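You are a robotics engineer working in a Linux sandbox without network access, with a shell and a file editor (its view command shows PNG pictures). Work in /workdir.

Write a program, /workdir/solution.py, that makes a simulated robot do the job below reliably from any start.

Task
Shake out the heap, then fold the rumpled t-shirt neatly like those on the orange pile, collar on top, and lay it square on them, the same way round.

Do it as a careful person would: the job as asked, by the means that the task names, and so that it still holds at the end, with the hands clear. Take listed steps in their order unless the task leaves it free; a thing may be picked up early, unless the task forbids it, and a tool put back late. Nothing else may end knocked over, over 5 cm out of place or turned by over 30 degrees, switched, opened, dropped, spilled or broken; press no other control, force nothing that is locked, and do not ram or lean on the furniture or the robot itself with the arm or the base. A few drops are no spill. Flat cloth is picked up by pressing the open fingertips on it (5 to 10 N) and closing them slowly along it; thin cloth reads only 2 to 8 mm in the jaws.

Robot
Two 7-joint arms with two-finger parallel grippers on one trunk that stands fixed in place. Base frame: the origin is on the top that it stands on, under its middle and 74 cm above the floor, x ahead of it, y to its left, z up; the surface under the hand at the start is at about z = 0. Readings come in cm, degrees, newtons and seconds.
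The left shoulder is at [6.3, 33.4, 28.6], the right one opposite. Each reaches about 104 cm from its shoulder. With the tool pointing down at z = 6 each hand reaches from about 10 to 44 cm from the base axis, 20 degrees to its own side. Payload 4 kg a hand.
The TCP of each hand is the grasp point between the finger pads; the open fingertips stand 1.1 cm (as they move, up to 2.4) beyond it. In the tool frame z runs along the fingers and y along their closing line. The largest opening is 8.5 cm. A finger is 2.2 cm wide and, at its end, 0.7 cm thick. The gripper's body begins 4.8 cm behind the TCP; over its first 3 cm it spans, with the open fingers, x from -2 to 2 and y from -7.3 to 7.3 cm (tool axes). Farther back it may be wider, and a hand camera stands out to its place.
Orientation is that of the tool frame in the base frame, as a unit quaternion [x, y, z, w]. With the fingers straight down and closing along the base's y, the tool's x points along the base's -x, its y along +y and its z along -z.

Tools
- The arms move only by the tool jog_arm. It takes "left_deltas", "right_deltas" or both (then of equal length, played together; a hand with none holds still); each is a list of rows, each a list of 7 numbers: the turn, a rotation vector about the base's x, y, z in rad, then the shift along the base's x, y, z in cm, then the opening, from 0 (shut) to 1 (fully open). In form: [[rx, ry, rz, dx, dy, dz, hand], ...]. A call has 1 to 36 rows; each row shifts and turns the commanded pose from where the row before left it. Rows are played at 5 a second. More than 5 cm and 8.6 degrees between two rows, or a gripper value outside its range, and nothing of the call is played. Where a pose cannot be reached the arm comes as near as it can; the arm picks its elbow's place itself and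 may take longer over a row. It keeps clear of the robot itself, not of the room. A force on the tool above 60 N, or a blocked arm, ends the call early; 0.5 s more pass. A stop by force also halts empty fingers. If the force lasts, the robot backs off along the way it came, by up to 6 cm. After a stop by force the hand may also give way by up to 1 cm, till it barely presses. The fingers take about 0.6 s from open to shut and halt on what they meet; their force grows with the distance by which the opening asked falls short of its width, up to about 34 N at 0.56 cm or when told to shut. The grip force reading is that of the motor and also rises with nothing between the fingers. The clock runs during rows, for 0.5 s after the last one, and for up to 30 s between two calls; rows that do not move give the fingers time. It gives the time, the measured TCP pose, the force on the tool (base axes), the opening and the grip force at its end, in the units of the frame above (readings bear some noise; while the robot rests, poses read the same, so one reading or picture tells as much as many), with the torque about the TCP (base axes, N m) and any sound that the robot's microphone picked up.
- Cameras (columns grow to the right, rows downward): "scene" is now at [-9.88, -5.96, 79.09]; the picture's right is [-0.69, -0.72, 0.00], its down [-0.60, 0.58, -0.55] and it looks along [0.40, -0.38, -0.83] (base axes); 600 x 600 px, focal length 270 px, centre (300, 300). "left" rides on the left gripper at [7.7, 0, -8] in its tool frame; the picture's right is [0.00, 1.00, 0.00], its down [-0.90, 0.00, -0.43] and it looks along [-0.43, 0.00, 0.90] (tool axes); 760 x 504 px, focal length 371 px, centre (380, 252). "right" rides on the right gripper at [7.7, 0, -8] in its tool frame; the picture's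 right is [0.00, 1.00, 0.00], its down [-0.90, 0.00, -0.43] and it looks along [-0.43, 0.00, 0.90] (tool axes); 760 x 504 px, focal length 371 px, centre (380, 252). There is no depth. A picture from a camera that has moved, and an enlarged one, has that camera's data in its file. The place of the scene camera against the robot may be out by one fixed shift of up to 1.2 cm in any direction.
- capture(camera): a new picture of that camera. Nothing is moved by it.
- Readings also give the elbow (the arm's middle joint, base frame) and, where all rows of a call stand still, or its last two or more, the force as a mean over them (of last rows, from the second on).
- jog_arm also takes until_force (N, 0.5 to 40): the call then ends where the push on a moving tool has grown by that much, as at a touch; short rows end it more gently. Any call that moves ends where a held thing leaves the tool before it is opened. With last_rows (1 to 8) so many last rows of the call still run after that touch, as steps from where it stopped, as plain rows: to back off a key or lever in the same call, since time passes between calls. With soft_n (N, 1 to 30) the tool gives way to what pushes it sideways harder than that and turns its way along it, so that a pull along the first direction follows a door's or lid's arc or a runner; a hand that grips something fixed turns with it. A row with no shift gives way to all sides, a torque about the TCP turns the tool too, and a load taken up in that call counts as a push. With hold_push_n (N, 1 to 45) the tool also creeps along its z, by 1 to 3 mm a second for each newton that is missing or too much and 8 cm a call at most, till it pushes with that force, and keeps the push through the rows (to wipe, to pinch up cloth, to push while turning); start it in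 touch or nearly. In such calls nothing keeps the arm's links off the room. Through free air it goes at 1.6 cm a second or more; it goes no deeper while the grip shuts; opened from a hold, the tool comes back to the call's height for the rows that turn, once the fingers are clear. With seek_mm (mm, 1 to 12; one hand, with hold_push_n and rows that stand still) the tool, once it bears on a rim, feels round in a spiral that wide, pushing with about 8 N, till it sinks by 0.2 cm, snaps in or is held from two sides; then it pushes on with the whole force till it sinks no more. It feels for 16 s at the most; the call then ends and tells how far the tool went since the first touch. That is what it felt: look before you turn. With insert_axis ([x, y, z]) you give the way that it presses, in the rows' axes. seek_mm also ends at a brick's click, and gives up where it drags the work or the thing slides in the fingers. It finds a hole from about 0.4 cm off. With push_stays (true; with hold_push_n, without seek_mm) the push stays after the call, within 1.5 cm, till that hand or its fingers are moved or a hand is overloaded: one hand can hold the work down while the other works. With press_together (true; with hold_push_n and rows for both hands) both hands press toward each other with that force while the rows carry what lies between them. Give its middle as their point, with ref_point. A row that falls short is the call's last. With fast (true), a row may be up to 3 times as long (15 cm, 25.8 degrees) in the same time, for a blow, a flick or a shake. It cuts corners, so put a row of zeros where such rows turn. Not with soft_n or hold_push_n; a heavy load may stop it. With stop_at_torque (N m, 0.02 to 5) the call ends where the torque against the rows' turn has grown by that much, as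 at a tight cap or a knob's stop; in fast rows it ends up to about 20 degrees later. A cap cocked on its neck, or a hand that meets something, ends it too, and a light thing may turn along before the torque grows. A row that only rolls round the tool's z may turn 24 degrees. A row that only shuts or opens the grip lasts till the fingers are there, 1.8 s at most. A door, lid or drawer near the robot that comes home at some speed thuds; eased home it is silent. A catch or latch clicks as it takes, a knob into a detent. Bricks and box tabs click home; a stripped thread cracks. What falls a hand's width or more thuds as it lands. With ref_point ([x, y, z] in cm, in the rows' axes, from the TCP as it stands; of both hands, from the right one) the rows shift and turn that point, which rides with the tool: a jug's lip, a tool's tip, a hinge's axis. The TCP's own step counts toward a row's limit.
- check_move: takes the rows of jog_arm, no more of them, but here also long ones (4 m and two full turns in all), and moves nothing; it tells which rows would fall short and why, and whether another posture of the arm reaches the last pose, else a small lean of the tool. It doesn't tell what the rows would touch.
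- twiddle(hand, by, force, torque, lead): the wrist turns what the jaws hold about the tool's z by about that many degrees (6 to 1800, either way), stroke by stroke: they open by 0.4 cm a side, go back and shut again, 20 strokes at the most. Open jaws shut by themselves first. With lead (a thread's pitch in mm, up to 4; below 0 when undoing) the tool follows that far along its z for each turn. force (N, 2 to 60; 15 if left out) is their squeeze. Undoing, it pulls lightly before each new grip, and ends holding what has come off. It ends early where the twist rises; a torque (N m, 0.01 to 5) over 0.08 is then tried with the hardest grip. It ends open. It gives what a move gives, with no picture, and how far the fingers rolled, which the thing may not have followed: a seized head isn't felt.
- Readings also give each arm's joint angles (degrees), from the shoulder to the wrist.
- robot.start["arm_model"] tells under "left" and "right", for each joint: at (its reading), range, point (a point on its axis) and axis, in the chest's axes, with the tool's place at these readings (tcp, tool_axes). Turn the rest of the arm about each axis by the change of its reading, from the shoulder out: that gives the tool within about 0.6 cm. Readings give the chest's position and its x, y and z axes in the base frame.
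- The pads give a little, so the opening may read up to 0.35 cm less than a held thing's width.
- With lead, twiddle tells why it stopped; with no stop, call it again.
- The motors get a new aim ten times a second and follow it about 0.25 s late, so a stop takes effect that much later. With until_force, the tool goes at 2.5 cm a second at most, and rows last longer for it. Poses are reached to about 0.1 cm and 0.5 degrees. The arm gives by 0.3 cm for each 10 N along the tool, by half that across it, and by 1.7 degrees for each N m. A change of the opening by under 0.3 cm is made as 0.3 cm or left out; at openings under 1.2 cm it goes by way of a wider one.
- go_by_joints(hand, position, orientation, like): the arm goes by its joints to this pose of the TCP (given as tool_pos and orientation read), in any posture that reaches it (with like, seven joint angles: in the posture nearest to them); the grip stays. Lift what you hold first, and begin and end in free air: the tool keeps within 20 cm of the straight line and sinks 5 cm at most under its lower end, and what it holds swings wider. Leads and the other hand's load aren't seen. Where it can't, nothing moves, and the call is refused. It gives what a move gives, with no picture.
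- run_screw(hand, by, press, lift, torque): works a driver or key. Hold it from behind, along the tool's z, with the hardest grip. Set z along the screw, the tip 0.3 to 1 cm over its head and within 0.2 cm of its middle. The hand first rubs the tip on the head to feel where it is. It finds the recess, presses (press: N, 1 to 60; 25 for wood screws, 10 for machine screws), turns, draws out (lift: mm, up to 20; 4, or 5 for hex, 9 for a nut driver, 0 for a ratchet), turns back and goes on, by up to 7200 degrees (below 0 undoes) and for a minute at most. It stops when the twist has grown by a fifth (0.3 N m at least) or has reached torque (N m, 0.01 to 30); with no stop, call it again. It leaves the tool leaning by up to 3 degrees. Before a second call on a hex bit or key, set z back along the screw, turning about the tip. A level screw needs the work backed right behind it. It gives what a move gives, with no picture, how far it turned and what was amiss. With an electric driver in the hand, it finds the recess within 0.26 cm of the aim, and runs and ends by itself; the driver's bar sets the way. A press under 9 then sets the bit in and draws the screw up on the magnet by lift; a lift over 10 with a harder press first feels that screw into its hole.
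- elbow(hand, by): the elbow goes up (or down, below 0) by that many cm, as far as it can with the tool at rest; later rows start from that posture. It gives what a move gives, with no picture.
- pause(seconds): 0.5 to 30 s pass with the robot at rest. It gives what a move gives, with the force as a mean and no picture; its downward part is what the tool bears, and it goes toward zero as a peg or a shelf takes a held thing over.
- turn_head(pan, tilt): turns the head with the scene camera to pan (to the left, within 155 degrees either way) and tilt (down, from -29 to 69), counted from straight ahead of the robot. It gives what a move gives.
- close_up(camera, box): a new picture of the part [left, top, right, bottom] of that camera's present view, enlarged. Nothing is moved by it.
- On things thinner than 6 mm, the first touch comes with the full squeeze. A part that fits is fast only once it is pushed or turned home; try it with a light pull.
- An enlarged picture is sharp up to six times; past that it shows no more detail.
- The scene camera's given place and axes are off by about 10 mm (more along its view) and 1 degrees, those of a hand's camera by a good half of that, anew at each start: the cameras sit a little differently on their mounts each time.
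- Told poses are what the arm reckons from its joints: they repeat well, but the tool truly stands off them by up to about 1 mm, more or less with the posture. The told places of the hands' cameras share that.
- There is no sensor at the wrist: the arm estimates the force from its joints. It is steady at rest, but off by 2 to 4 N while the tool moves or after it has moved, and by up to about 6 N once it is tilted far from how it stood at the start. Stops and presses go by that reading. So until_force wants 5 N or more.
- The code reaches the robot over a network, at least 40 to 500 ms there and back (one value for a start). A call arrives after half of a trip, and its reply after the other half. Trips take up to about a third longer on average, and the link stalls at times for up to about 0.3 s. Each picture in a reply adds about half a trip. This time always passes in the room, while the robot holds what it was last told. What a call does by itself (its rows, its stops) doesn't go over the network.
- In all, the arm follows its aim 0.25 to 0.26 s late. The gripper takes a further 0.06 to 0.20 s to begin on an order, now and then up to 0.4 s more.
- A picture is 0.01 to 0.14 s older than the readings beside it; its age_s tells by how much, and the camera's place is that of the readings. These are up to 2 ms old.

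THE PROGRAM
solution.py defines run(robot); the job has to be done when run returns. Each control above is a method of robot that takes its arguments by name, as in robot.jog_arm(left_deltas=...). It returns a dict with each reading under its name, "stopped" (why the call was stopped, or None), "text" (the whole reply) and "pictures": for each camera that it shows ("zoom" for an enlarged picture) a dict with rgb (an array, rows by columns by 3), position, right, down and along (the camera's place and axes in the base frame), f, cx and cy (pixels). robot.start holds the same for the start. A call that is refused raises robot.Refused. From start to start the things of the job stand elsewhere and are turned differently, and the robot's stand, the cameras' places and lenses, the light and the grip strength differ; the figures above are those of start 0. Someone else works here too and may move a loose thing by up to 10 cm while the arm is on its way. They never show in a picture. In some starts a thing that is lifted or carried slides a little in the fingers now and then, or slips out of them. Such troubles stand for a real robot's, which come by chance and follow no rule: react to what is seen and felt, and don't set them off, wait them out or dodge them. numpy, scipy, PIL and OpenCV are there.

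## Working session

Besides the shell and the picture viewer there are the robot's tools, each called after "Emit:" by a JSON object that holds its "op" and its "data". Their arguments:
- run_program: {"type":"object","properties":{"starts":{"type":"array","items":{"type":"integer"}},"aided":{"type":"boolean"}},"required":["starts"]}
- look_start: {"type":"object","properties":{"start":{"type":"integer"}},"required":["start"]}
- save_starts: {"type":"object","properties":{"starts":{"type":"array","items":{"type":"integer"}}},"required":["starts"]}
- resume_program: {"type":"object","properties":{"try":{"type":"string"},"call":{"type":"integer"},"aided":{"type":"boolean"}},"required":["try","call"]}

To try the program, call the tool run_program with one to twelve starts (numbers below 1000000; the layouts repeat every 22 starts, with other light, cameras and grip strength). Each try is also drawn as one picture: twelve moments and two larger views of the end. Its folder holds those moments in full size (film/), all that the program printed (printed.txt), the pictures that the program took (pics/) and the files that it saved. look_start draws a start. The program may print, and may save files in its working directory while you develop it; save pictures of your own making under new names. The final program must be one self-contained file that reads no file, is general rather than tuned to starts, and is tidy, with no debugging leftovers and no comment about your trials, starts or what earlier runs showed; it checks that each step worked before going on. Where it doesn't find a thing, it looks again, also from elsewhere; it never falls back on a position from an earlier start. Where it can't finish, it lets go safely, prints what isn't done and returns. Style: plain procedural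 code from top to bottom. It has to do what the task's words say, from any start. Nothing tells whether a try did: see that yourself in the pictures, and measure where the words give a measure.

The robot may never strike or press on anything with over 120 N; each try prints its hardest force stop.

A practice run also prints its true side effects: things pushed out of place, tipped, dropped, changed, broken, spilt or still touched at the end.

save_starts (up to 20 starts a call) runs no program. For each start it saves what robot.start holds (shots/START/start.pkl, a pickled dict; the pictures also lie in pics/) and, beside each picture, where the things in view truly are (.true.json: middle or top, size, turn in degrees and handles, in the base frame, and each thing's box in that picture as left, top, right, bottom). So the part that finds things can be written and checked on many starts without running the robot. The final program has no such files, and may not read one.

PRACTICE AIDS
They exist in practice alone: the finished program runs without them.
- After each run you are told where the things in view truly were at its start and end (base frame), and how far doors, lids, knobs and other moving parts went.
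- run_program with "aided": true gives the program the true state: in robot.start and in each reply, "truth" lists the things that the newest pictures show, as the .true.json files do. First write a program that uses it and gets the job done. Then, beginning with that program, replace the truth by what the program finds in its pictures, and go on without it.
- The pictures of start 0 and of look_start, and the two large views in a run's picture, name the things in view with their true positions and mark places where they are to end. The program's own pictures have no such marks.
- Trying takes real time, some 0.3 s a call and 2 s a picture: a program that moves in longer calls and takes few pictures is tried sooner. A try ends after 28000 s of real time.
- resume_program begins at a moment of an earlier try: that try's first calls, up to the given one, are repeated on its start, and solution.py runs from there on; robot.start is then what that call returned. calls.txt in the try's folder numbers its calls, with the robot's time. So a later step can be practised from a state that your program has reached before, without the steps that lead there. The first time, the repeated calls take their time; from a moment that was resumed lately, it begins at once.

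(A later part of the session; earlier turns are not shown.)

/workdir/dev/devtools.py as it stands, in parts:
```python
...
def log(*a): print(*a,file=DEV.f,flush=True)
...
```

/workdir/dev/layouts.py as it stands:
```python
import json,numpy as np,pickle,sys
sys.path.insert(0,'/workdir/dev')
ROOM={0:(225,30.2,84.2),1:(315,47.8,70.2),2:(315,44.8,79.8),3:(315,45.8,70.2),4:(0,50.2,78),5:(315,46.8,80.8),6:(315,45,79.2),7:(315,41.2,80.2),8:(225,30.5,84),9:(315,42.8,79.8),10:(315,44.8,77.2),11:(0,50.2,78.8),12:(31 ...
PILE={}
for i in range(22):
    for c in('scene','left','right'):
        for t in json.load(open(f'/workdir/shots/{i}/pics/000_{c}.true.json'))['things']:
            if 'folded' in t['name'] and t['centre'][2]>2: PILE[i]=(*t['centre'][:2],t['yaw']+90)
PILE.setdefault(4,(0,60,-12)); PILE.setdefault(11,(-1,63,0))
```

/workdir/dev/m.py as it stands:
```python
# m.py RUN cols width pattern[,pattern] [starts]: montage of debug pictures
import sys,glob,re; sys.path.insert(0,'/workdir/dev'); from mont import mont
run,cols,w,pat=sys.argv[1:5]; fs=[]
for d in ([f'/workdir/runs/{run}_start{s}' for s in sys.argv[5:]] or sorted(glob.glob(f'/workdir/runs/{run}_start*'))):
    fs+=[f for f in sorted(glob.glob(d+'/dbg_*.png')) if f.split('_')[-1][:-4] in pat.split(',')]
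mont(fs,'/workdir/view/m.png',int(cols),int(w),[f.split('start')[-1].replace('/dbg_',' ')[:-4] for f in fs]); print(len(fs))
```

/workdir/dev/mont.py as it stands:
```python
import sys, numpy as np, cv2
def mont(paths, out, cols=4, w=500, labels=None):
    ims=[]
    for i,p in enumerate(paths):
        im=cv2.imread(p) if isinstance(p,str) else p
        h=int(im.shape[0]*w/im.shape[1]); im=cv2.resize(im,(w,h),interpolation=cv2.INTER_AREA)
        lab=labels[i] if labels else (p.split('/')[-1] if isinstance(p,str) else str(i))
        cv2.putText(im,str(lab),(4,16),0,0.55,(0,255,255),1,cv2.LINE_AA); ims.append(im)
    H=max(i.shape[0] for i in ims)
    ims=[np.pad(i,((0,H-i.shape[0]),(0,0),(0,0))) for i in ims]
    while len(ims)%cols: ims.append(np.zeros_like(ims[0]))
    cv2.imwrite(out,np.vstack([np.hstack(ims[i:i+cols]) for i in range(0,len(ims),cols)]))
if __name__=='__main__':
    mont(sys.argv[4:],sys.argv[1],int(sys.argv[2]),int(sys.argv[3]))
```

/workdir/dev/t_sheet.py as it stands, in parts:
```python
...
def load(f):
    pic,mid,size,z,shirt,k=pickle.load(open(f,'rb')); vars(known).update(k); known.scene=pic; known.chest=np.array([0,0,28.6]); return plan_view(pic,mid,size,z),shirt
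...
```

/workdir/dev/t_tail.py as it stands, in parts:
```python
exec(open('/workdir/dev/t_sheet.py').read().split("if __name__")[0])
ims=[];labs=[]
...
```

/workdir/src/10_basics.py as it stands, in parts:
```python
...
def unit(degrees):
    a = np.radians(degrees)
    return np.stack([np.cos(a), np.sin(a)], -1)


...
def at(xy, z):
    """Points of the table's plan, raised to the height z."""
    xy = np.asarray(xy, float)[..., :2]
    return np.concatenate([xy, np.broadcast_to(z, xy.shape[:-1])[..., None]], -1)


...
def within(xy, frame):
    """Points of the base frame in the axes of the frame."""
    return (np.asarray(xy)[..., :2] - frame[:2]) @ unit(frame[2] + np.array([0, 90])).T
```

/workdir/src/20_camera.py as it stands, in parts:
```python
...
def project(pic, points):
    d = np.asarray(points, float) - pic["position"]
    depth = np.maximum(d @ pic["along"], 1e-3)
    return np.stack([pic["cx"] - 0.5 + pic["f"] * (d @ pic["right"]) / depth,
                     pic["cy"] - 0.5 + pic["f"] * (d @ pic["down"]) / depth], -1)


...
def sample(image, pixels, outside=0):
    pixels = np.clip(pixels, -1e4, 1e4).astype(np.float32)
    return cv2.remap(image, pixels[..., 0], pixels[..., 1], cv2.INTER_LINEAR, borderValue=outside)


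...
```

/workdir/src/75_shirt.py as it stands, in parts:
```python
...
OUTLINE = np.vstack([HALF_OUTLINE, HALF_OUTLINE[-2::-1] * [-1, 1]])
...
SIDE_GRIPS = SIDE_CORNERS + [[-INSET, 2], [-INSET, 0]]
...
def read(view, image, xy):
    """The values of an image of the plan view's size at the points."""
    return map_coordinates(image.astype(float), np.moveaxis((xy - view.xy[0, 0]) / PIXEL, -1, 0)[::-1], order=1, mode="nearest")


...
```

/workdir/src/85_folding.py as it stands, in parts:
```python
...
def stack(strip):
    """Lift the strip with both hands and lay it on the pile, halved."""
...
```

```bash
cd /workdir; cat dev/t_dry.py dev/fakebot.py dev/t_map.py dev/t_sheet.py; ls runs/014_start0 runs/014_start1
```

```text
import os,sys; sys.path.insert(0,'/workdir/dev')
exec(open('/workdir/solution.py').read().replace("open('log.txt','a')","open('/dev/null','a')")); exec(open('/workdir/dev/fakebot.py').read())
from layouts import *
import json,time
def short(a):
    k=a[0]
    return f'spread {a[4]:.0f}' if k=='spread' else f'take {a[2]:.0f}' if k=='take side' else f'Z{a[1]}{a[2][0]} {a[3]}' if k=='first fold' else f'D {a[3]} {a[4].round()}' if k=='second fold' else ' '.join(map(str,a))
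def log(*a):
    if not str(a[0]).startswith(('[','  ','stretch','trail','!','PINCH')): print(short(a),end=' | ')
def low():
    if b.low[0]<0.3: print('LOW',b.low[0],b.low[1],b.low[2][:3],end=' | ')
    b.low=(9,None)
snap=dbg=save_state=lambda *a,**k:None
def start_no(): return i
def take_tip(hand,expected):
    travel({hand:viewing_poses(hand,at(expected,0),38,{})[0]}); way=angle(expected-fingertips(OTHER[hand])[:2])
    pinch(plan_strokes({hand: at([expected] * 3, [0, 15, 30])}, way, 30)[1],way)
def watch(middle,size,z): stand_back(at(middle,z),0.4*size)
_ld=look_down
plan_view=take_picture=measure_pile=lambda *a:None
shirt_view=lambda v:SimpleNamespace(shirt=None)
W=SimpleNamespace()
def take_far_corner(v): raise SystemError('no side')
_pc=plan_carry
def find_shirt():
    watch(known.shirt,84,0.5); low(); W.n+=1
    if W.n>5: raise SystemError('loop')
    xy=placed(square((0,23.5),47).reshape(-1,2),W.frame); return SimpleNamespace(xy=xy,shirt=abs(within(xy,W.frame)[:,0])<10.5)
area=lambda m:1000
_log=log
def log(*a):
    if a[0]=='FAILED':
        W.n+=2
        if W.n>7: raise SystemError('loop')
    if a[0]=='spread': W.frame,W.side,W.state=a[2],a[3],'sheet'
    if a[0]=='first fold': W.frame,W.state=a[4],'z'
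    if a[0]=='second fold': W.frame,W.state=a[4],'strip'
    _log(*a)
def free_sides(view):
    for s in ((1,-1) if MODE<2 else (1,)):
        g=placed(np.array([[14.4*s,33*W.side],[23*s,0]]),W.frame); yield g,W.frame[2]+(90-90*s)+15*s*W.side
def facing_side(h,s): return 1 if MODE%2 else -1
def side_frame(view,frame,side): return np.r_[placed([[side*10.5,0]],frame)[0],frame[2]]
def measure_strip(view):
    if W.state=='strip': return SimpleNamespace(frame=W.frame,edges={s:side_frame(0,W.frame,s) for s in(1,-1)},widths=np.array([21,21.]),hem=0,halves={1:10.5,-1:10.5},stray={1:0,-1:0})
for a in sys.argv[1:]:
    i,MODE=map(int,a.split('.')); W.n=0; W.frame=np.zeros(3); W.state='heap'; spread_places.cache_clear(); strip_frames.cache_clear()
    b=Bot(i); begin(b); known.room=np.array(ROOM[i%22],float); known.pile=np.array(PILE[i],float); known.pile_size=np.array([23,21.]); known.pile_top=4.1; known.scene=b.start['pictures']['scene']
    known.scene={k:np.array(v) for k,v in known.scene.items()}
    if i==4: known.pile=np.array([0.1,54.8,-22])
    if abs(wrap(known.pile[2]-known.room[0]))>90: known.pile[2]+=180
    t=time.time(); map_reach(); STACK=VARIANT[i]
    known.shirt=[np.array(t['centre'][:2]) for t in json.load(open(f'/workdir/shots/{i}/pics/000_scene.true.json'))['things'] if 'club' in t['name']][0]
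    print(a,end=': ')
    try:
        travel({h:viewing_poses(h,at([35,15*SIGNS[h]],0),42,{})[0] for h in HANDS[:1]}); work(); low()
    except Exception: print('    EXC',_tb.format_exc().strip().split('\n')[-1],[f.name for f in _tb.extract_tb(sys.exc_info()[2])])
    print('cpu',round(time.time()-t,1),'sim',b.r['time'],'resets',b.resets,flush=True)
# kinematic stand-in for catching plain bugs before a real try (exec'd after solution.py)
import pickle
class Bot:
    Refused=RuntimeError
    def __init__(s,i):
        s.start=pickle.load(open(f'/workdir/shots/{i}/start.pkl','rb')); s.r={k:v for k,v in s.start.items() if k!='pictures'}; s.low=(9,None); s.resets=0
    def jog_arm(s,**k):
        r=s.r=dict(s.r); r['stopped']=None; r['text']=''
        n=len(k.get('left_deltas',k.get('right_deltas',[]))); assert 0<n<=36
        for i in range(n):
            P={}
            for h in HANDS:
                if h+'_deltas' in k:
                    row=k[h+'_deltas'][i]; lim=3 if k.get('fast') else 1
                    assert np.linalg.norm(row[3:6])<=5*lim and np.degrees(np.linalg.norm(row[:3]))<=8.6*lim,row
                    r[h+'_tool_pos']=list(np.add(r[h+'_tool_pos'],row[3:6])); r[h+'_orientation']=list((Rotation.from_rotvec(row[:3])*Rotation.from_quat(r[h+'_orientation'])).as_quat()); r[h+'_width']=max(row[6]*8.5,0.25)
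                P[h]=poses_of(r[h+'_tool_pos'],Rotation.from_quat(r[h+'_orientation']),r[h+'_width'])[0]
                j=np.array([r[h+'_joint angles']])
                for _ in range(3): j=stepped(h,j,P[h])
                r[h+'_joint angles']=list(j[0])
            for h in HANDS:
                c=clearance(h,P[h],arm_shape(OTHER[h],P[OTHER[h]],np.array(r[OTHER[h]+'_joint angles']))[0],np.array(r[h+'_joint angles']))[0]
                if c<s.low[0] and h+'_deltas' in k: s.low=(round(c,1),h,P[h].round(),np.round(r[h+'_joint angles']))
        r['time']=round(r['time']+0.5+0.2*n,1)
        return r
    def go_by_joints(s,hand,position,orientation,like):
        s.r=dict(s.r); s.r[hand+'_joint angles']=like; s.r['time']+=2; s.resets+=1; return s.r
    def elbow(s,hand,by):
        s.r=dict(s.r); j=np.array([s.r[hand+'_joint angles']]); s.r['time']+=1.5; s.resets+=1
        for _ in range(12):
            j[0,2]-=np.sign(j[0,2])*min(max(abs(j[0,2])-20,0),6); j=stepped(hand,j,known.pose[hand],np.arange(7)!=2)
        s.r[hand+'_joint angles']=list(j[0]); return s.r
exec(open('/workdir/dev/offline.py').read())
import json
from mont import mont
HALF=np.array([[17.7,0],[17.6,29.6],[21,27.6],[27,36.3],[17.3,43.8],[6,47.2],[0,45.8]])
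OUT=np.vstack([HALF,HALF[-2::-1]*[-1,1]])
def setup(i):
    fake(i); known.pile=np.array(PILE[i%22],float); known.pile_size=np.array([25,22.]); known.pile_top=4.1
    if i%22==4: known.pile=np.array([0.1,54.8,-22])
    if i%22==11: known.pile=np.array([-1.6,62,0.])
    import os
    f=f'/tmp/reach{i}.pkl'
    if os.path.exists(f): known.reach=pickle.load(open(f,'rb'))
    else: map_reach(); pickle.dump(known.reach,open(f,'wb'))
def canvas():
    X,Y=np.meshgrid(np.arange(90,-20,-0.25),np.arange(80,-80,-0.25),indexing='ij'); xy=np.stack([X,Y],-1)
    im=np.zeros(xy.shape[:2]+(3,),np.uint8); r=table_room(xy)
    im[r>0]=60
    for h,c in(('left',0),('right',1)): im[...,c]+=((r>0)&(reach_cost(h,at(xy,0))<4)).astype(np.uint8)*70
    im[pile_distance(xy)<0]=(0,100,255)
    return im
def px(p): p=np.asarray(p)[...,:2]; return np.stack([(80-p[...,1])*4,(90-p[...,0])*4],-1).round().astype(np.int32)
def draw(im,P,c=(255,255,255),closed=True): cv2.polylines(im,[px(P)],closed,c,2)
if __name__=='__main__':
    ims=[]
    for i in (0,8,1,2,3,5,7,17,4,11,13,20):
        setup(i); im=canvas(); draw(im,placed([[0,0],[12,0]],known.pile),(0,0,0))
        heap=[t['centre'] for t in json.load(open(f'/workdir/shots/{i}/pics/000_scene.true.json'))['things'] if 'club' in t['name']][0]
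        cv2.circle(im,tuple(px(heap).tolist()),36,(0,100,255),1)
        for c,f in best_frames(OUT-[0,23],{},count=3): draw(im,placed(OUT-[0,23],f),(255,255,255)); print(i,round(c,1),f,table_room(placed(covered(OUT-[0,23]),f)).min().round(1))
        ims.append(im)
    mont(ims,'/tmp/m.png',4,420,(0,8,1,2,3,5,7,17,4,11,13,20))
exec(open('/workdir/dev/offline.py').read())
from mont import mont
def load(f):
    pic,mid,size,z,shirt,k=pickle.load(open(f,'rb')); vars(known).update(k); known.scene=pic; known.chest=np.array([0,0,28.6]); return plan_view(pic,mid,size,z),shirt
def show(v,shirt,lines=(),pts=()):
    im=cv2.resize(v.rgb,None,fx=2,fy=2); px=lambda p:np.round((np.asarray(p)[...,:2]-v.xy[0,0])/PIXEL*2).astype(np.int32)
    im[cv2.resize((~v.seen).astype(np.uint8),None,fx=2,fy=2)>0]//=2
    for l,c in lines: cv2.polylines(im,[px(l)],True,c,2)
    for p,c in pts: cv2.circle(im,tuple(px(p).tolist()),6,c,-1)
    lab=[('0123N'[i],px(c)) for i,c in enumerate(shirt['own_corners']+[shirt['neck']])] if shirt else []
    for t,p in lab: cv2.circle(im,tuple(p.tolist()),4,(0,0,255),-1)
    im=np.ascontiguousarray(np.rot90(im[::-1],1)); n=len(im)
    for t,(u,w) in lab: cv2.putText(im,t,(int(n-1-w),int(n-1-u)),0,0.8,(0,255,255),2)
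    return im[...,::-1].copy()
if __name__=='__main__':
    ims=[];labs=[]
    _fit=fit_sheet
    def fit_sheet(v):
        global F; F=_fit(v); return F
    for f in sys.argv[2:]:
        v,shirt=load(f); v=shirt_view(v); name=f.split('start')[-1].replace('/view_',' ')[:-4]
        if not v.shirt.any(): continue
        s=measure_strip(v)
        if s:
            print(name,vars(s),is_neat(s)); ims.append(show(v,shirt,[(placed([[0,0],[0,46]],e),(0,255,0)) for e in s.edges.values()]+[(placed([[-10,46.8],[10,46.8]],s.frame),(255,255,0)),(placed([[-10,s.hem],[10,s.hem]],s.frame),(255,255,0))])); labs.append(name); continue
        sides=list(free_sides(v)); e,frame,fold=F
        edge=between(np.vstack([OUTLINE,OUTLINE[:1]]),10)
        lines=[(placed(folded_over(edge,fold),frame),(0,255,0))]+[([g,g+7*unit(o)],(255,255,255)) for gs,o in sides for g in gs]
        ims.append(show(v,shirt,lines,[(g,c) for gs,o in sides for g,c in zip(gs,((255,0,0),(255,255,0)))])); labs.append(f'{name} {e:.2f}')
    mont(ims,sys.argv[1],6,330,labs)
runs/014_start0:
calls.pkl
calls.txt
dbg_012_pile.png
dbg_014_shirt.png
dbg_022_tip.png
dbg_033_tip.png
dbg_047_hang.png
dbg_051_sheet.png
dbg_051_shirt.png
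dbg_060_tip.png
dbg_074_hang.png
dbg_078_sheet.png
dbg_078_shirt.png
dbg_090_front.png
dbg_098_shirt.png
dbg_098_z.png
dbg_105_drapehang.png
dbg_109_shirt.png
dbg_109_strip.png
dbg_118_drapehang.png
dbg_122_shirt.png
dbg_122_strip.png
dbg_124_stripclose.png
dbg_126_pile.png
dbg_133_over.png
dbg_135_down.png
dbg_138_endclose.png
dbg_140_end.png
film
film.png
front_090.pkl
log.txt
pics
printed.txt
solution.py
state_109.pkl
state_122.pkl
state_14.pkl
state_51.pkl
state_78.pkl
state_98.pkl
view_012_pile.pkl
view_014_shirt.pkl
view_022_tip.pkl
view_033_tip.pkl
view_051_sheet.pkl
view_051_shirt.pkl
view_060_tip.pkl
view_078_sheet.pkl
view_078_shirt.pkl
view_098_shirt.pkl
view_098_z.pkl
view_109_shirt.pkl
view_109_strip.pkl
view_122_shirt.pkl
view_122_strip.pkl
view_124_stripclose.pkl
view_126_pile.pkl
view_138_endclose.pkl
view_140_end.pkl

runs/014_start1:
calls.pkl
calls.txt
dbg_012_pile.png
dbg_014_shirt.png
dbg_022_tip.png
dbg_033_tip.png
dbg_044_hang.png
dbg_048_sheet.png
dbg_048_shirt.png
dbg_059_tip.png
dbg_070_hang.png
dbg_074_sheet.png
dbg_074_shirt.png
dbg_083_tip.png
dbg_098_hang.png
dbg_102_sheet.png
dbg_102_shirt.png
dbg_113_front.png
dbg_119_shirt.png
dbg_119_z.png
dbg_125_drapehang.png
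dbg_130_shirt.png
dbg_130_strip.png
dbg_132_stripclose.png
dbg_134_pile.png
dbg_140_over.png
dbg_142_down.png
dbg_146_endclose.png
dbg_148_end.png
film
film.png
front_113.pkl
log.txt
pics
printed.txt
solution.py
state_102.pkl
state_119.pkl
state_130.pkl
state_14.pkl
state_48.pkl
state_74.pkl
view_012_pile.pkl
view_014_shirt.pkl
view_022_tip.pkl
view_033_tip.pkl
view_048_sheet.pkl
view_048_shirt.pkl
view_059_tip.pkl
view_074_sheet.pkl
view_074_shirt.pkl
view_083_tip.pkl
view_102_sheet.pkl
view_102_shirt.pkl
view_119_shirt.pkl
view_119_z.pkl
view_130_shirt.pkl
view_130_strip.pkl
view_132_stripclose.pkl
view_134_pile.pkl
view_146_endclose.pkl
view_148_end.pkl
```

View /workdir/start0/pics/000_scene.png

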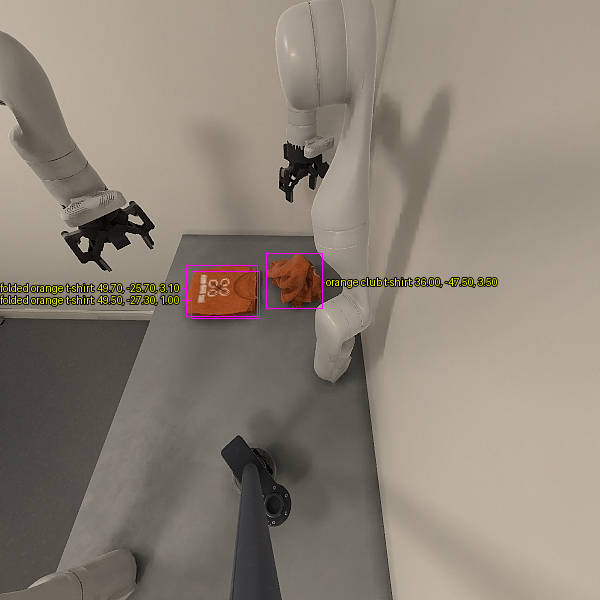

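```bash
cd /workdir; python3 dev/m.py 014 5 380 z,strip,stripclose,endclose 0 1 7 8 13; python3 dev/sum.py 014 | cut -c1-700
```

```text
22
0 (3419s) P[.36] P[.44] st54.0/5.0 51:sheet 0.75 take inf P[.4] P[.24] st54.0/4.5 78:sheet 0.93 take 26.0 P[.52,.24] st40.7/2.5 90:Z -1 right 41 98:! edge [-13. -0.] -7.9 98:D 36 P[.36,.36] 109:! strip [18.1 18. ] {1: 11.0, -1: 6.9} {1: 0.7, -1: 0.2} hem -1.5 False 109:D 26 P[.4,.48] 122:! strip [21.4 19.6] {1: 10.2, -1: 9.5} {1: 2.1, -1: 0.2} hem -1.5 False 126:stack 1 12 P[.24,.24] 140:! done
1 (3693s) P[.48] P[.69] st46.0/3.7 48:sheet 2.33 take inf P[.52] P[.43] st43.4/5.7 74:sheet 2.15 take inf P[.2] P[.43] st53.6/4.5 102:sheet 1.3 take 12.0 P[.28,.28] st43.2/3.2 113:Z -1 left 28 119:! edge [-12.2 0. ] -3.4 119:D 37 P[.48,.52] 130:! strip [18.7 16.9] {1: 12.3, -1: 4.8} {1: 1.2, -1: 0.8} hem -0.9 False 134:stack 1 36 P[.69,.56] 148:! done
13 (3141s) P[.53] P[.36] st51.2/3.9 51:sheet 1.05 take 33.9 P[.48,.31] st38.7/2.6 61:Z -1 right 33 67:! edge [-14. -0.] -9.5 67:D 12 P[.31,.59] 77:! strip [16.4 16.8] {1: 10.6, -1: 6.0} {1: 2.8, -1: 0.4} hem 0.0 False 77:D 13 P[.64,.56] 87:! strip [19.6 18.3] {1: 8.7, -1: 9.6} {1: 3.2, -1: 0.3} hem -0.0 False 91:stack 2 63 P[.56,.53] 105:! done
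17 (3506s) P[.36] P[.43] st53.7/4.6 52:sheet 3.76 take inf P[.43] P[.43] st53.7/4.6 80:sheet 3.91 take inf P[.43] P[.36] st51.0/4.8 106:sheet 3.39 take inf P[.59] P[.26] st51.0/3.7 133:sheet 2.16 take inf 136:out of reach, approached as far as the arm P[.0] 139:F the fingers shut on not@take_far_corner 141:! strip [ 2.8 35.8] {1: 23.9, -1: 6.2} {1: 0.4, -1: 0.3} hem 2.6 False 145:stack 1 326 146:F no clear way for the ha@ pinch 148:! strip [ 2.8 35.8] {1: 23.9, -1: 6.2} {1: 0.4, -1: 0.3} hem 2.7 False 152:stack 1 328 153:! out of wall time
2 (3558s) P[.0] 28:F the fingers shut on not@ take_tip 39:F the shirt's tip was not@shake_out
20 (3849s) P[.4] P[.35] st53.8/3.8 52:sheet 1.69 take inf P[.53] P[.33] st49.7/3.5 79:sheet 1.83 take inf P[.65] P[.33] st51.3/2.6 107:sheet 1.83 take inf P[.35] P[.35] 124:out of reach, approached as far as the arm st36.0/0.3 126:out of reach, approached as far as the arm st46.3/4.0 137:sheet 2.05 take inf P[.35] P[.25] 151:out of reach, approached as far as the arm st48.5/2.7 162:! out of wall time
3 (3872s) P[.65] P[.51] st45.8/4.3 48:sheet 1.64 take inf P[.29] P[.32] st51.5/3.6 76:sheet 2.32 take inf P[.0] 82:F the fingers shut on not@take_far_corner 84:sheet 2.45 take inf P[.21] P[.4] st51.1/3.1 107:SLIP 107:F the shirt slipped from @shake_out P[.68] st46.1/3.7 131:sheet 3.18 take inf P[.4] P[.25] st52.5/2.2 159:! out of wall time
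5 (3194s) 22:F no clear way for the ha@ pinch 33:F the shirt's tip was not@shake_out
6 (3896s) P[.44] P[.44] st53.8/5.6 52:sheet 1.42 take inf P[.4] P[.4] st46.0/3.8 76:sheet 1.77 take inf P[.68] P[.36] st53.7/7.0 104:sheet 1.51 take inf P[.51] P[.36] st53.9/4.1 132:sheet 1.54 take inf P[.68] P[.32] st51.2/4.9 156:! out of wall time
7 (3439s) P[.44] P[.28] st53.9/4.3 52:sheet 2.36 take inf P[.24] P[.28] st54.0/3.7 80:sheet 1.27 take 11.7 P[.48,.32] st42.9/6.7 91:Z 1 left 35 98:! edge [11.5 -0. ] 4.4 98:D 162 P[.32,.6] 112:! strip [19.6 17.4] {1: 6.5, -1: 11.1} {1: 0.5, -1: 1.4} hem 0.3 False 117:stack 1 118 P[.24,.64] 132:! done
8 (3508s) P[.35] P[.55] st48.3/5.6 51:sheet 1.62 take inf P[.48] P[.24] st54.0/3.5 78:sheet 1.33 take inf P[.29] P[.24] st59.0/5.8 108:sheet 0.51 take 27.9 P[.48,.24] st40.6/4.2 118:Z -1 right 37 124:! edge [-11.8 -0. ] -4.2 124:D 23 P[.59,.64] 134:! strip [18. 17.1] {1: 11.9, -1: 5.2} {1: 1.5, -1: 0.4} hem 1.1 False 138:stack 1 62 P[.33,.59] 152:! done
9 (3711s) P[.45] P[.33] st51.4/3.6 52:sheet 2.35 take inf P[.53] P[.45] st51.1/3.6 78:sheet 1.89 take inf P[.33] P[.4] st51.3/3.2 105:sheet 1.64 take inf P[.28] P[.35] st50.4/2.3 129:! out of wall time
```

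View /workdir/view/m.png

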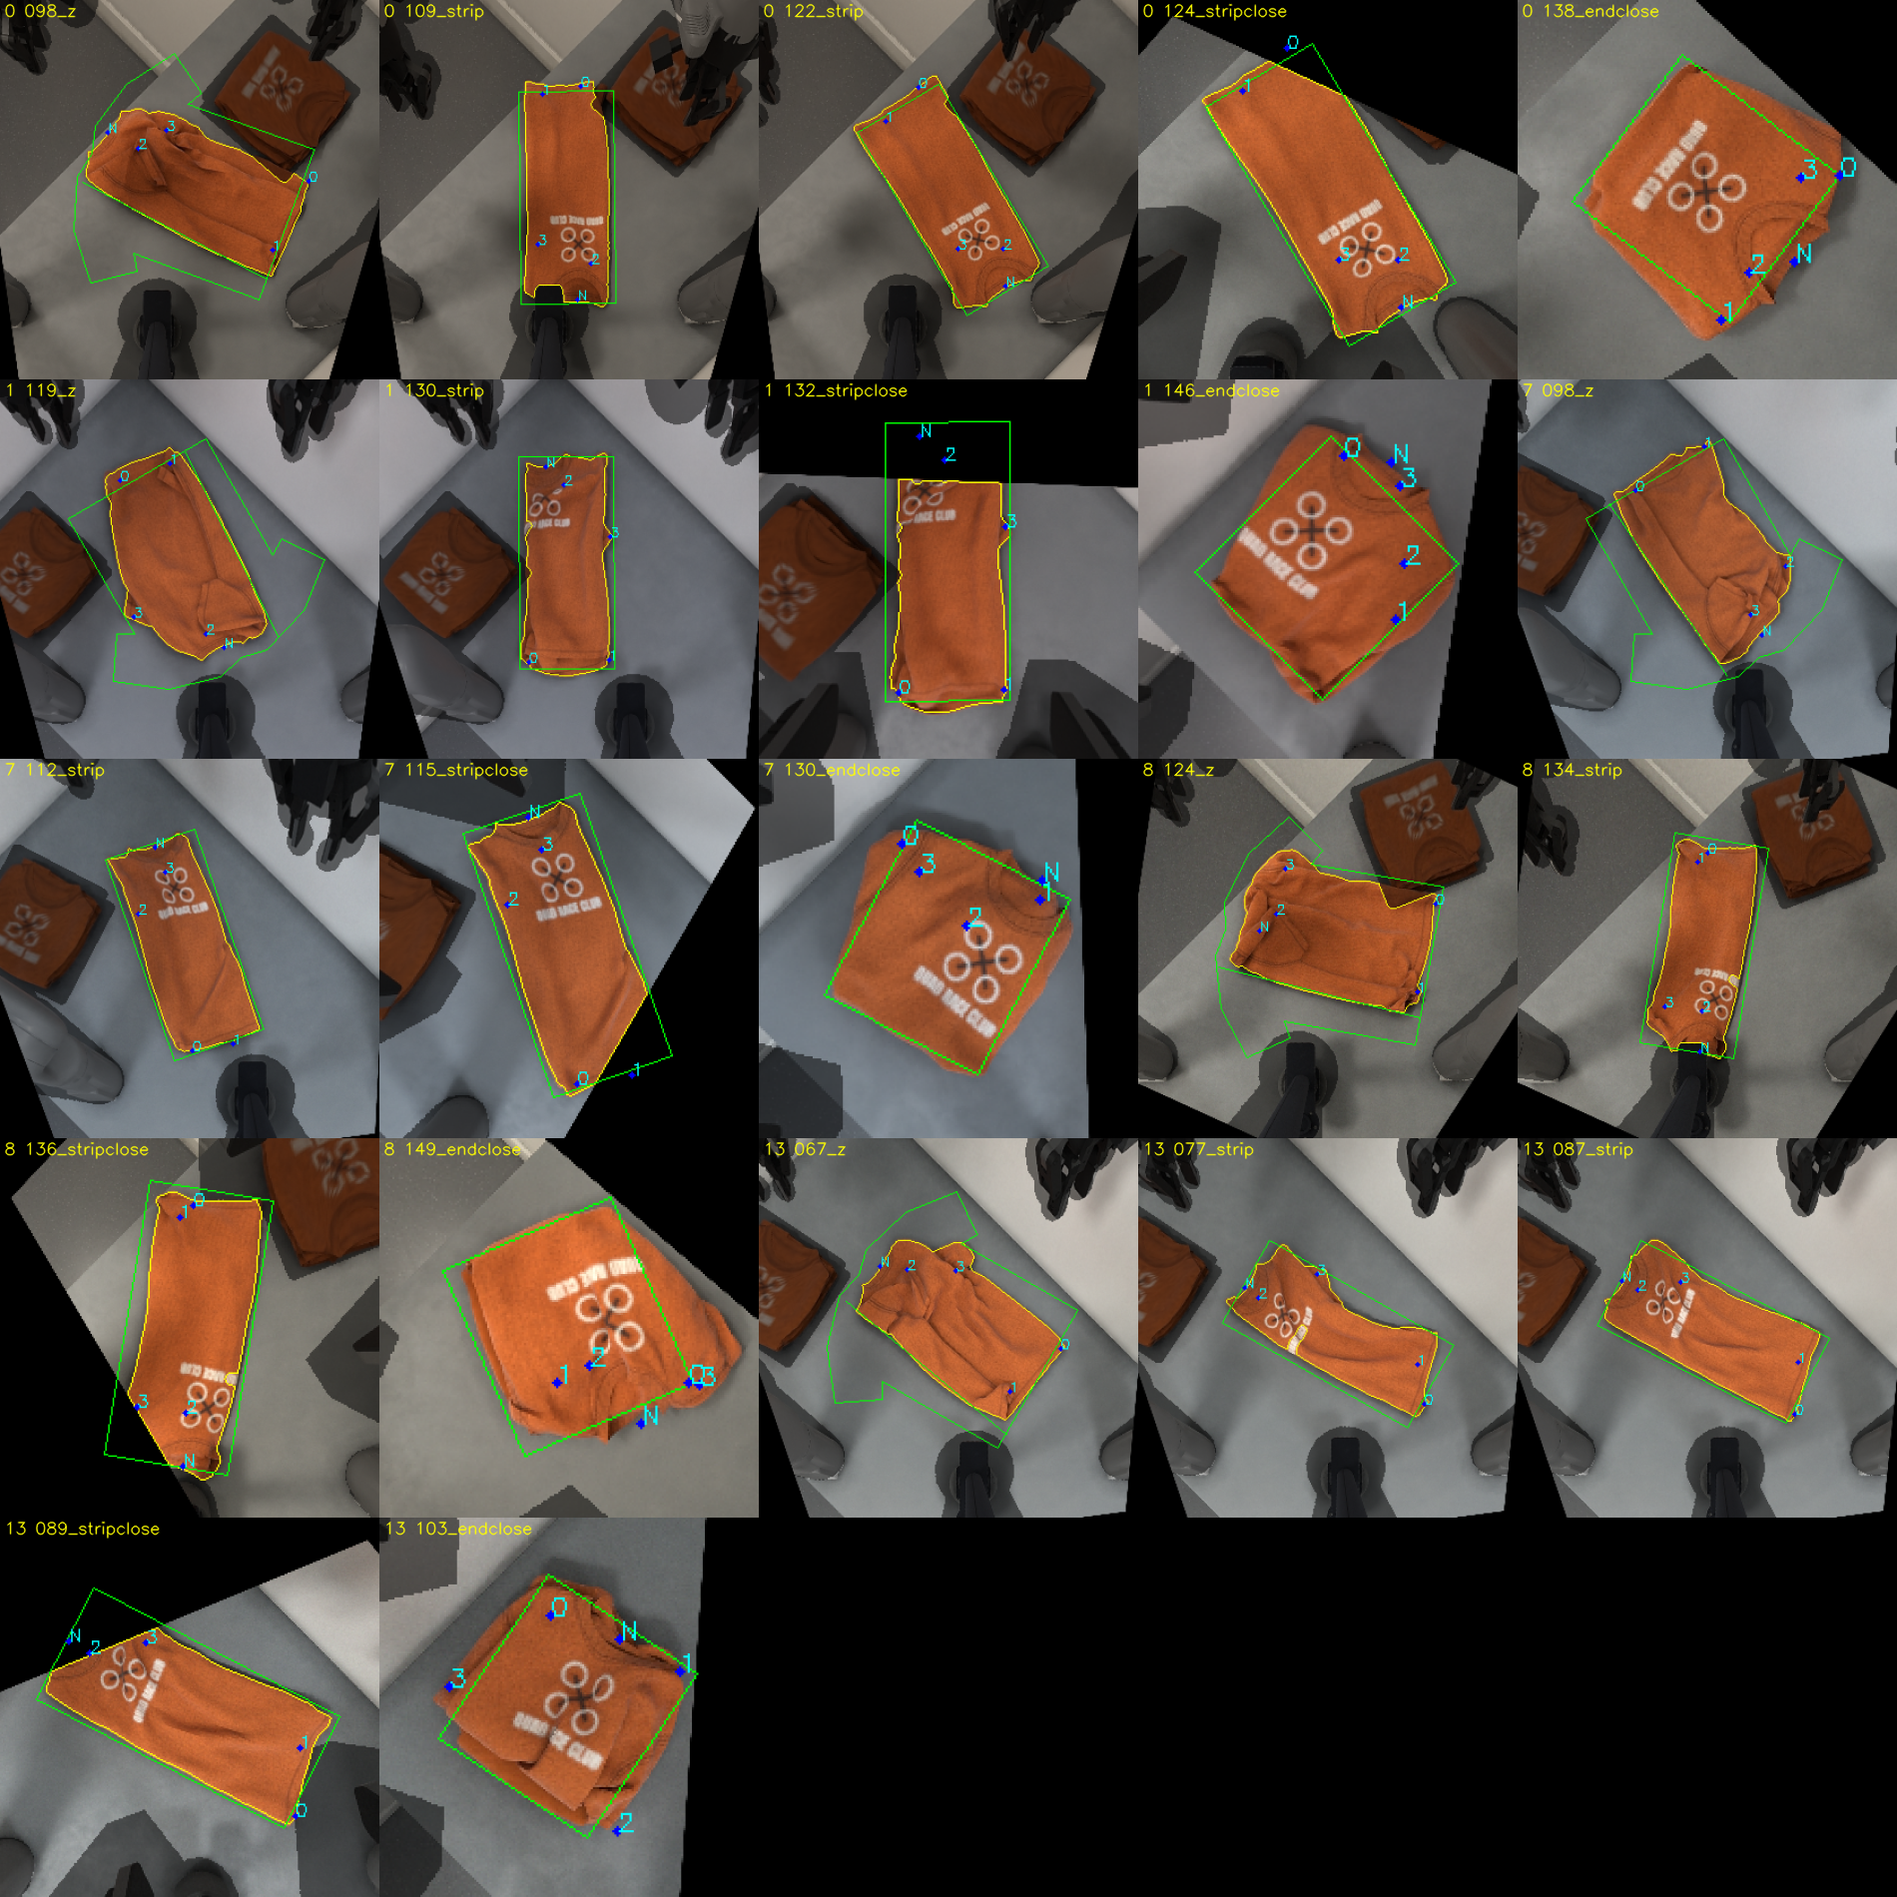

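```bash
cd /workdir; cat > /tmp/w.py <<'E'
import re,glob,sys
for d in ['006_start1','007_start5','010_start0','012_start0','013_start1','014_start0','014_start8','014_start2','011_start0']:
    try: L=open(f'/workdir/runs/{d}/log.txt').read().split('\n')
    except Exception as e: print(d,e); continue
    rows=[]
    for l in L:
        m=re.match(r'\[(\d+) (\w+) t=([\d.]+) wall=(\d+)/(\d+)\]',l)
        if m: rows.append((int(m[1]),m[2],float(m[3]),int(m[4]),int(m[5])))
    if rows: print(d,len(rows),rows[0],rows[-1],'ratio',round((rows[-1][4]-rows[0][4])/(rows[-1][2]-rows[0][2]),1))
    if d=='014_start0':
        print(' '.join(f'{b[0]}:{b[2]-a[2]:.1f}/{b[4]-a[4]}' for a,b in zip(rows,rows[1:])))
E
python3 /tmp/w.py
```

```text
006_start1 10 (1, 'turn_head', 1.2, 1, 1) (15, 'jog_arm', 35.8, 18, 239) ratio 6.9
007_start5 14 (1, 'turn_head', 1.3, 1, 1) (25, 'jog_arm', 51.6, 4, 60) ratio 1.2
010_start0 60 (1, 'jog_arm7', 2.5, 3, 4) (60, 'jog_arm8', 113.8, 3, 139) ratio 1.2
012_start0 [Errno 2] No such file or directory: '/workdir/runs/012_start0/log.txt'
013_start1 [Errno 2] No such file or directory: '/workdir/runs/013_start1/log.txt'
014_start0 111 (1, 'jog_arm12', 3.5, 8, 8) (139, 'jog_arm5', 309.6, 4, 3419) ratio 11.1
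4:1.4/7 6:3.1/7 9:1.5/5 11:5.4/11 13:4.3/10 15:2.3/6 16:6.6/152 17:1.5/35 18:3.5/78 19:1.8/33 20:3.3/66 21:1.8/31 23:2.6/51 24:1.9/33 25:3.4/48 26:1.9/26 27:2.1/25 28:2.1/25 29:3.1/39 30:2.0/19 31:3.7/57 32:3.1/38 34:6.3/99 35:1.2/15 36:3.4/41 37:5.2/68 38:1.0/13 39:0.7/10 40:0.8/11 41:0.7/10 42:0.8/10 43:1.5/16 44:0.8/8 45:1.0/11 46:3.4/36 48:4.1/50 49:1.6/17 50:3.0/5 52:4.1/7 53:1.2/6 54:3.8/48 55:1.9/25 56:4.5/69 57:2.8/46 58:3.0/54 59:2.0/30 61:3.9/50 62:1.0/18 63:3.4/67 64:3.9/63 65:1.0/11 66:0.7/8 67:0.8/9 68:0.8/7 69:0.8/7 70:0.9/9 71:0.7/7 72:1.0/9 73:3.1/33 75:4.7/60 76:2.3/20 77:3.1/3 79:7.5/12 80:1.4/7 81:3.3/48 82:5.0/68 83:1.6/16 84:0.9/13 85:0.8/8 86:2.6/27 87:1.4/8 88:1.4/9 91:6.9/61 92:5.5/70 93:4.0/61 94:1.7/23 95:2.0/8 96:1.5/3 99:3.9/10 100:2.6/4 101:2.0/16 102:3.4/55 103:6.4/97 104:1.7/21 106:6.4/95 107:2.4/30 108:3.8/43 110:2.6/31 111:4.0/48 112:1.6/19 113:2.5/28 114:1.3/18 115:3.5/65 116:5.0/88 117:1.6/16 119:6.4/109 120:2.3/19 121:4.2/5 123:3.5/7 125:2.8/5 127:4.9/9 128:3.9/5 129:1.8/15 130:3.4/49 131:4.5/62 132:1.5/15 134:4.0/55 136:1.9/31 137:3.0/5 139:2.5/6
014_start8 124 (1, 'jog_arm12', 3.6, 5, 6) (151, 'jog_arm6', 325.2, 3, 3508) ratio 10.9
014_start2 122 (1, 'jog_arm11', 3.6, 7, 8) (170, 'jog_arm1', 296.5, 10, 3558) ratio 12.1
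011_start0 64 (1, 'jog_arm12', 3.7, 4, 5) (85, 'jog_arm4', 201.0, 2, 2011) ratio 10.2
```

```bash
cd /workdir; cat dev/offline.py | head -30; python3 dev/t_sheet.py view/m.png $(ls runs/014_start*/view_*_sheet.pkl) | head -5
```

```text
import sys,glob,time,pickle; sys.path.insert(0,'/workdir/dev')
from layouts import ROOM,PILE
exec(''.join(open(f).read() for f in sorted(glob.glob('/workdir/src/*.py'))))
np.set_printoptions(precision=1,suppress=True,linewidth=200)
log=dbg=keep=snap=lambda *a,**k:None
STACK=1
def fake(i):
    s=pickle.load(open(f'/workdir/shots/{i}/start.pkl','rb')); begin(SimpleNamespace(start=s)); known.room=np.array(ROOM[i%22],float); known.scene={k:np.array(v) for k,v in s["pictures"]["scene"].items()}; return s
```

View /workdir/view/m.png

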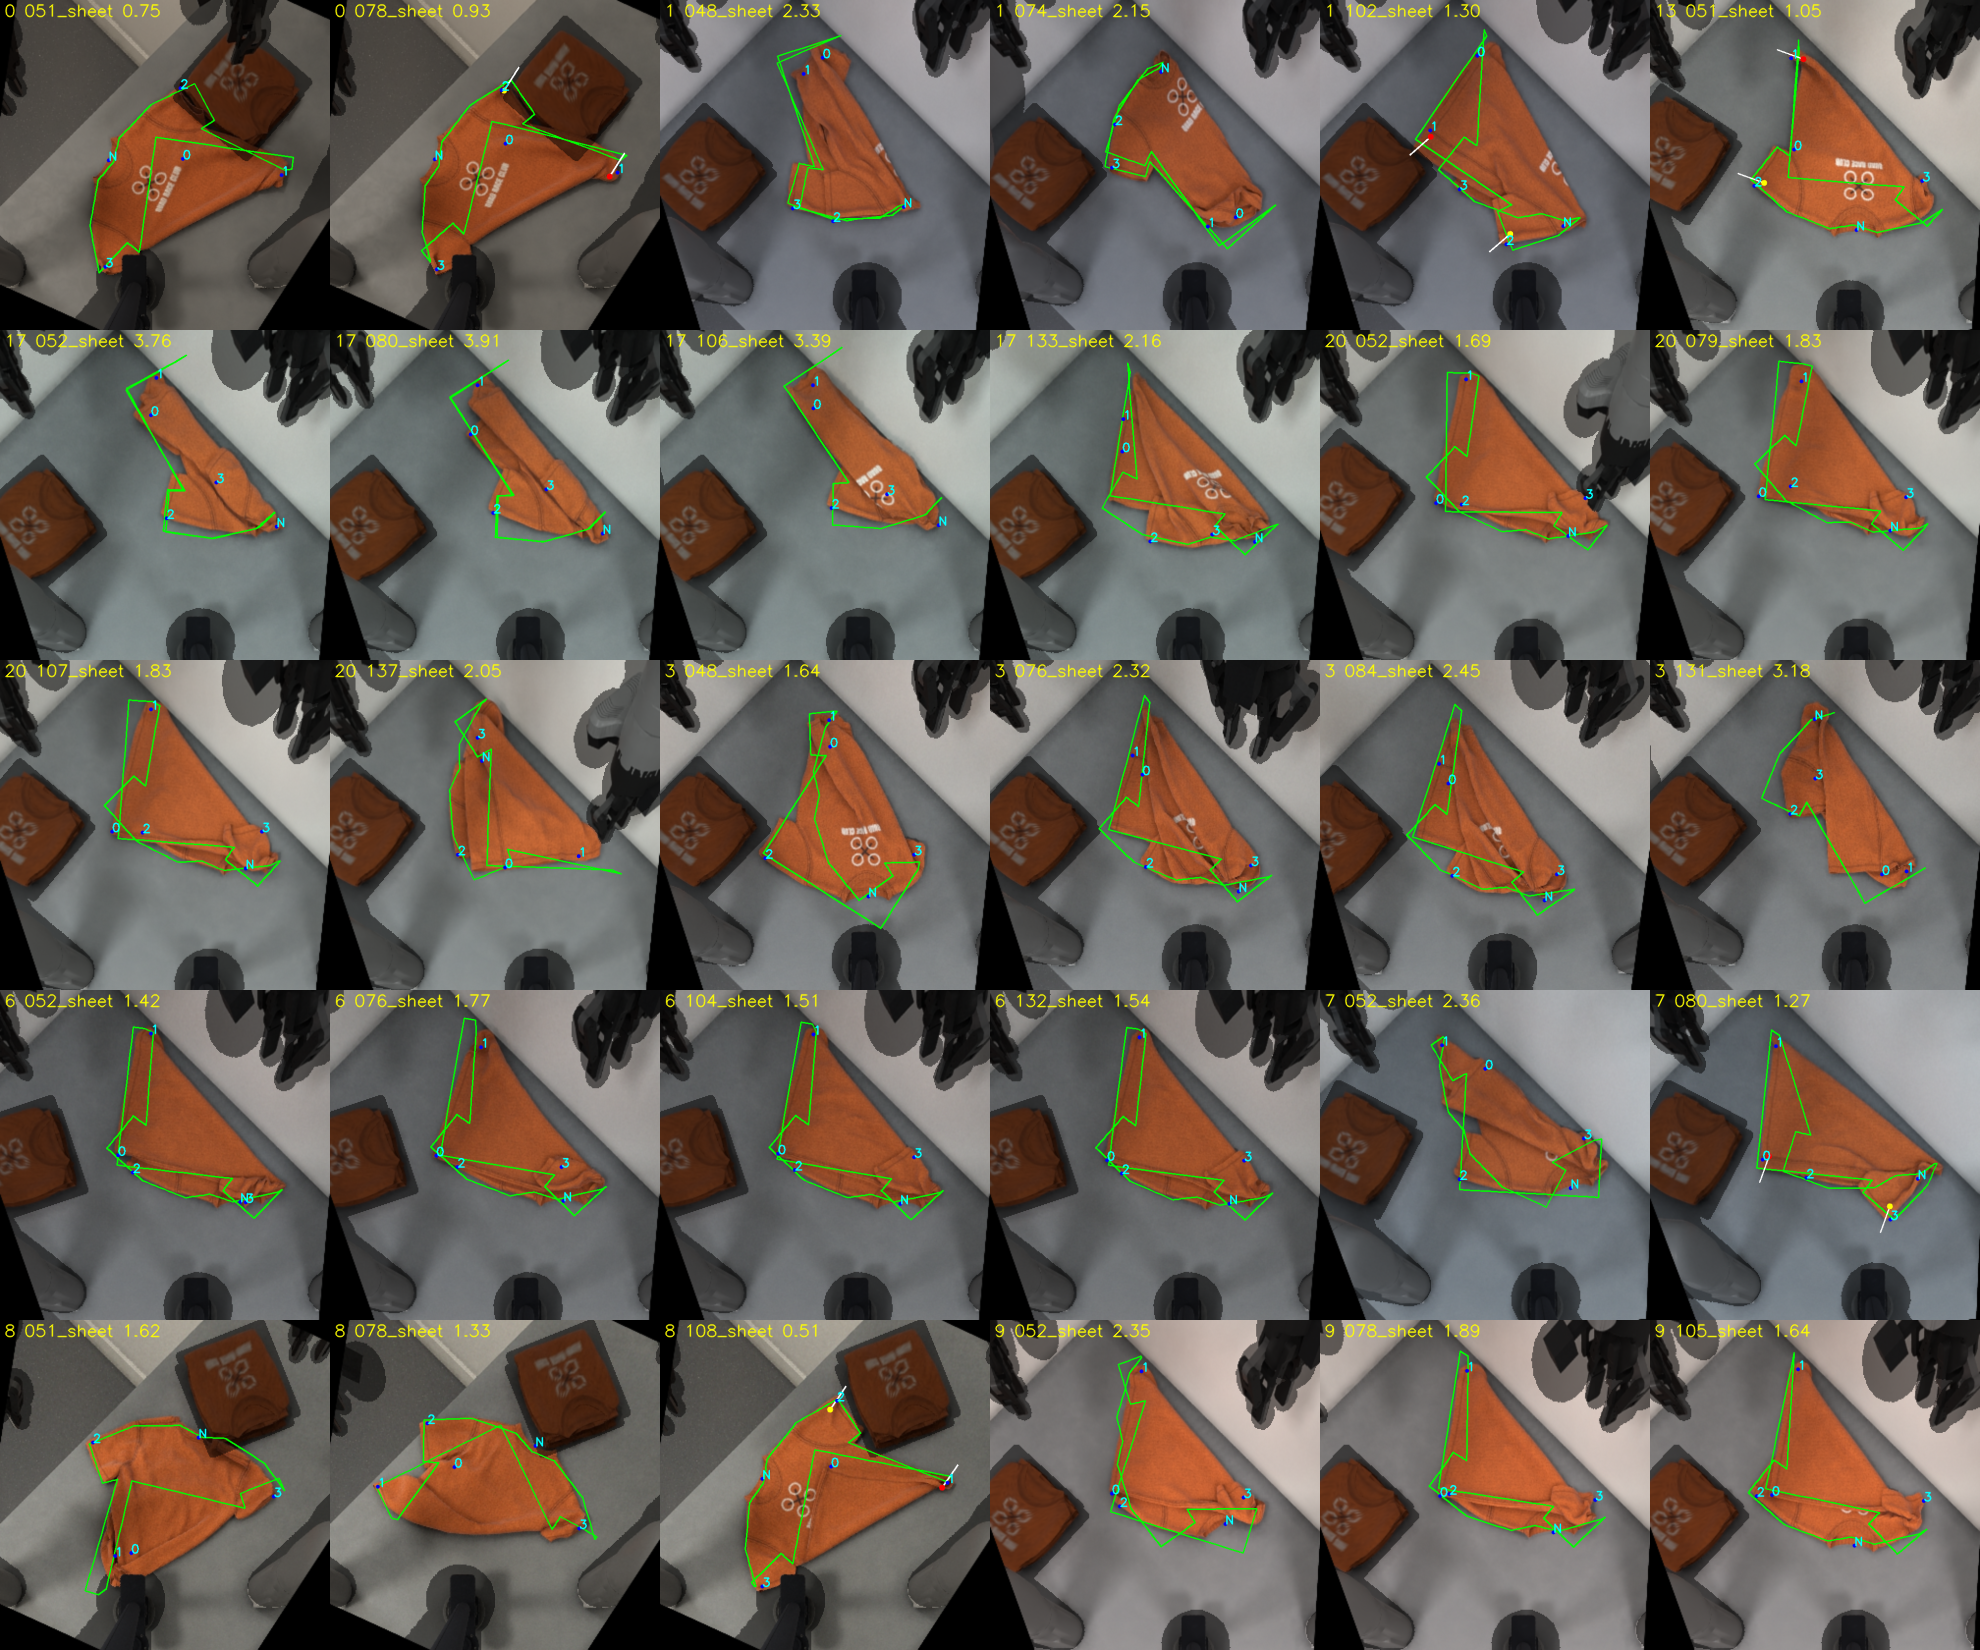

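```bash
cd /workdir; cat > dev/t_z.py <<'E'
exec(open('/workdir/dev/t_sheet.py').read().split("if __name__")[0])
import re
def shirt_frame_view(f,frame,lo=(-32,-8),hi=(32,54),k=10):
    pic,mid,size,z,shirt,kk=pickle.load(open(f,'rb'))
    X,Y=np.meshgrid(np.arange(lo[0],hi[0],1/k),np.arange(hi[1],lo[1],-1/k))
    xy=frame[:2]+X[...,None]*unit(frame[2])+Y[...,None]*unit(frame[2]+90)
    im=sample(pic['rgb'],project(pic,at(xy,z)))
    im=np.clip(im.astype(float)*170/np.percentile(im[...,0],90),0,255).astype(np.uint8)
    px=lambda p:np.round(np.stack([(np.asarray(p)[...,0]-lo[0])*k,(hi[1]-np.asarray(p)[...,1])*k],-1)).astype(np.int32)
    return im,px,shirt
if __name__=='__main__':
    ims=[];labs=[]
    for d in sorted(glob.glob(f'/workdir/runs/{sys.argv[1]}_start*')):
        Z=[l for l in open(d+'/log.txt') if l.startswith('first fold')]
        for l,f in zip(Z,sorted(glob.glob(d+'/view_*_z.pkl'))):
            side=int(l.split()[2]); frame=np.array(re.search(r'\[(.*)\]',l)[1].split(),float)
            im,px,shirt=shirt_frame_view(f,frame)
            cv2.polylines(im,[px(OUTLINE)],True,(0,255,0),1); cv2.polylines(im,[px([[side*10.5,0],[side*10.5,46]])],True,(255,255,0),1)
            for g in SIDE_GRIPS: cv2.circle(im,tuple(px([side*(21-g[0]),g[1]]).tolist()),5,(255,255,255),1)
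            cs=within(np.array(shirt['own_corners']+[shirt['neck']]),frame)
            for i,c in enumerate(cs): cv2.circle(im,tuple(px(c).tolist()),4,(0,0,255),-1); cv2.putText(im,'0123N'[i],tuple(px(c).tolist()),0,0.7,(0,255,255),2)
            print(d[-7:],l.strip(),cs.round(1).tolist())
            ims.append(im[...,::-1].copy()); labs.append(d.split('start')[-1])
    mont(ims,'/workdir/view/m.png',3,640,labs)
E
python3 dev/t_z.py 014 | cut -c1-220
```

```text
_start0 first fold -1 right 41 [ 23.6 -28.4 340. ] span 37.03842990341582 [[10.7, -1.2], [-6.3, 0.9], [4.7, 36.6], [10.4, 32.1], [5.7, 44.1]]
_start1 first fold -1 left 28 [ 55.4  16.8 120. ] span 37.03842990341582 [[3.5, -1.6], [-7.9, 0.9], [4.0, 37.5], [16.0, 26.2], [2.0, 42.1]]
start13 first fold -1 right 33 [ 23.2 -14.5 330. ] span 34.74562171455028 [[8.4, -1.1], [-5.5, 4.0], [6.5, 37.3], [11.8, 27.8], [4.3, 42.7]]
_start7 first fold 1 left 35 [ 52.5  20.8 120. ] span 37.03842990341582 [[5.1, 0.2], [-13.0, -0.6], [-15.5, 31.4], [-3.3, 36.8], [-3.2, 41.8]]
_start8 first fold -1 right 37 [ 26.3 -27.4 350. ] span 36.61119720587913 [[13.8, 1.0], [-6.0, 1.7], [5.5, 35.4], [15.7, 35.2], [1.1, 38.3]]
```

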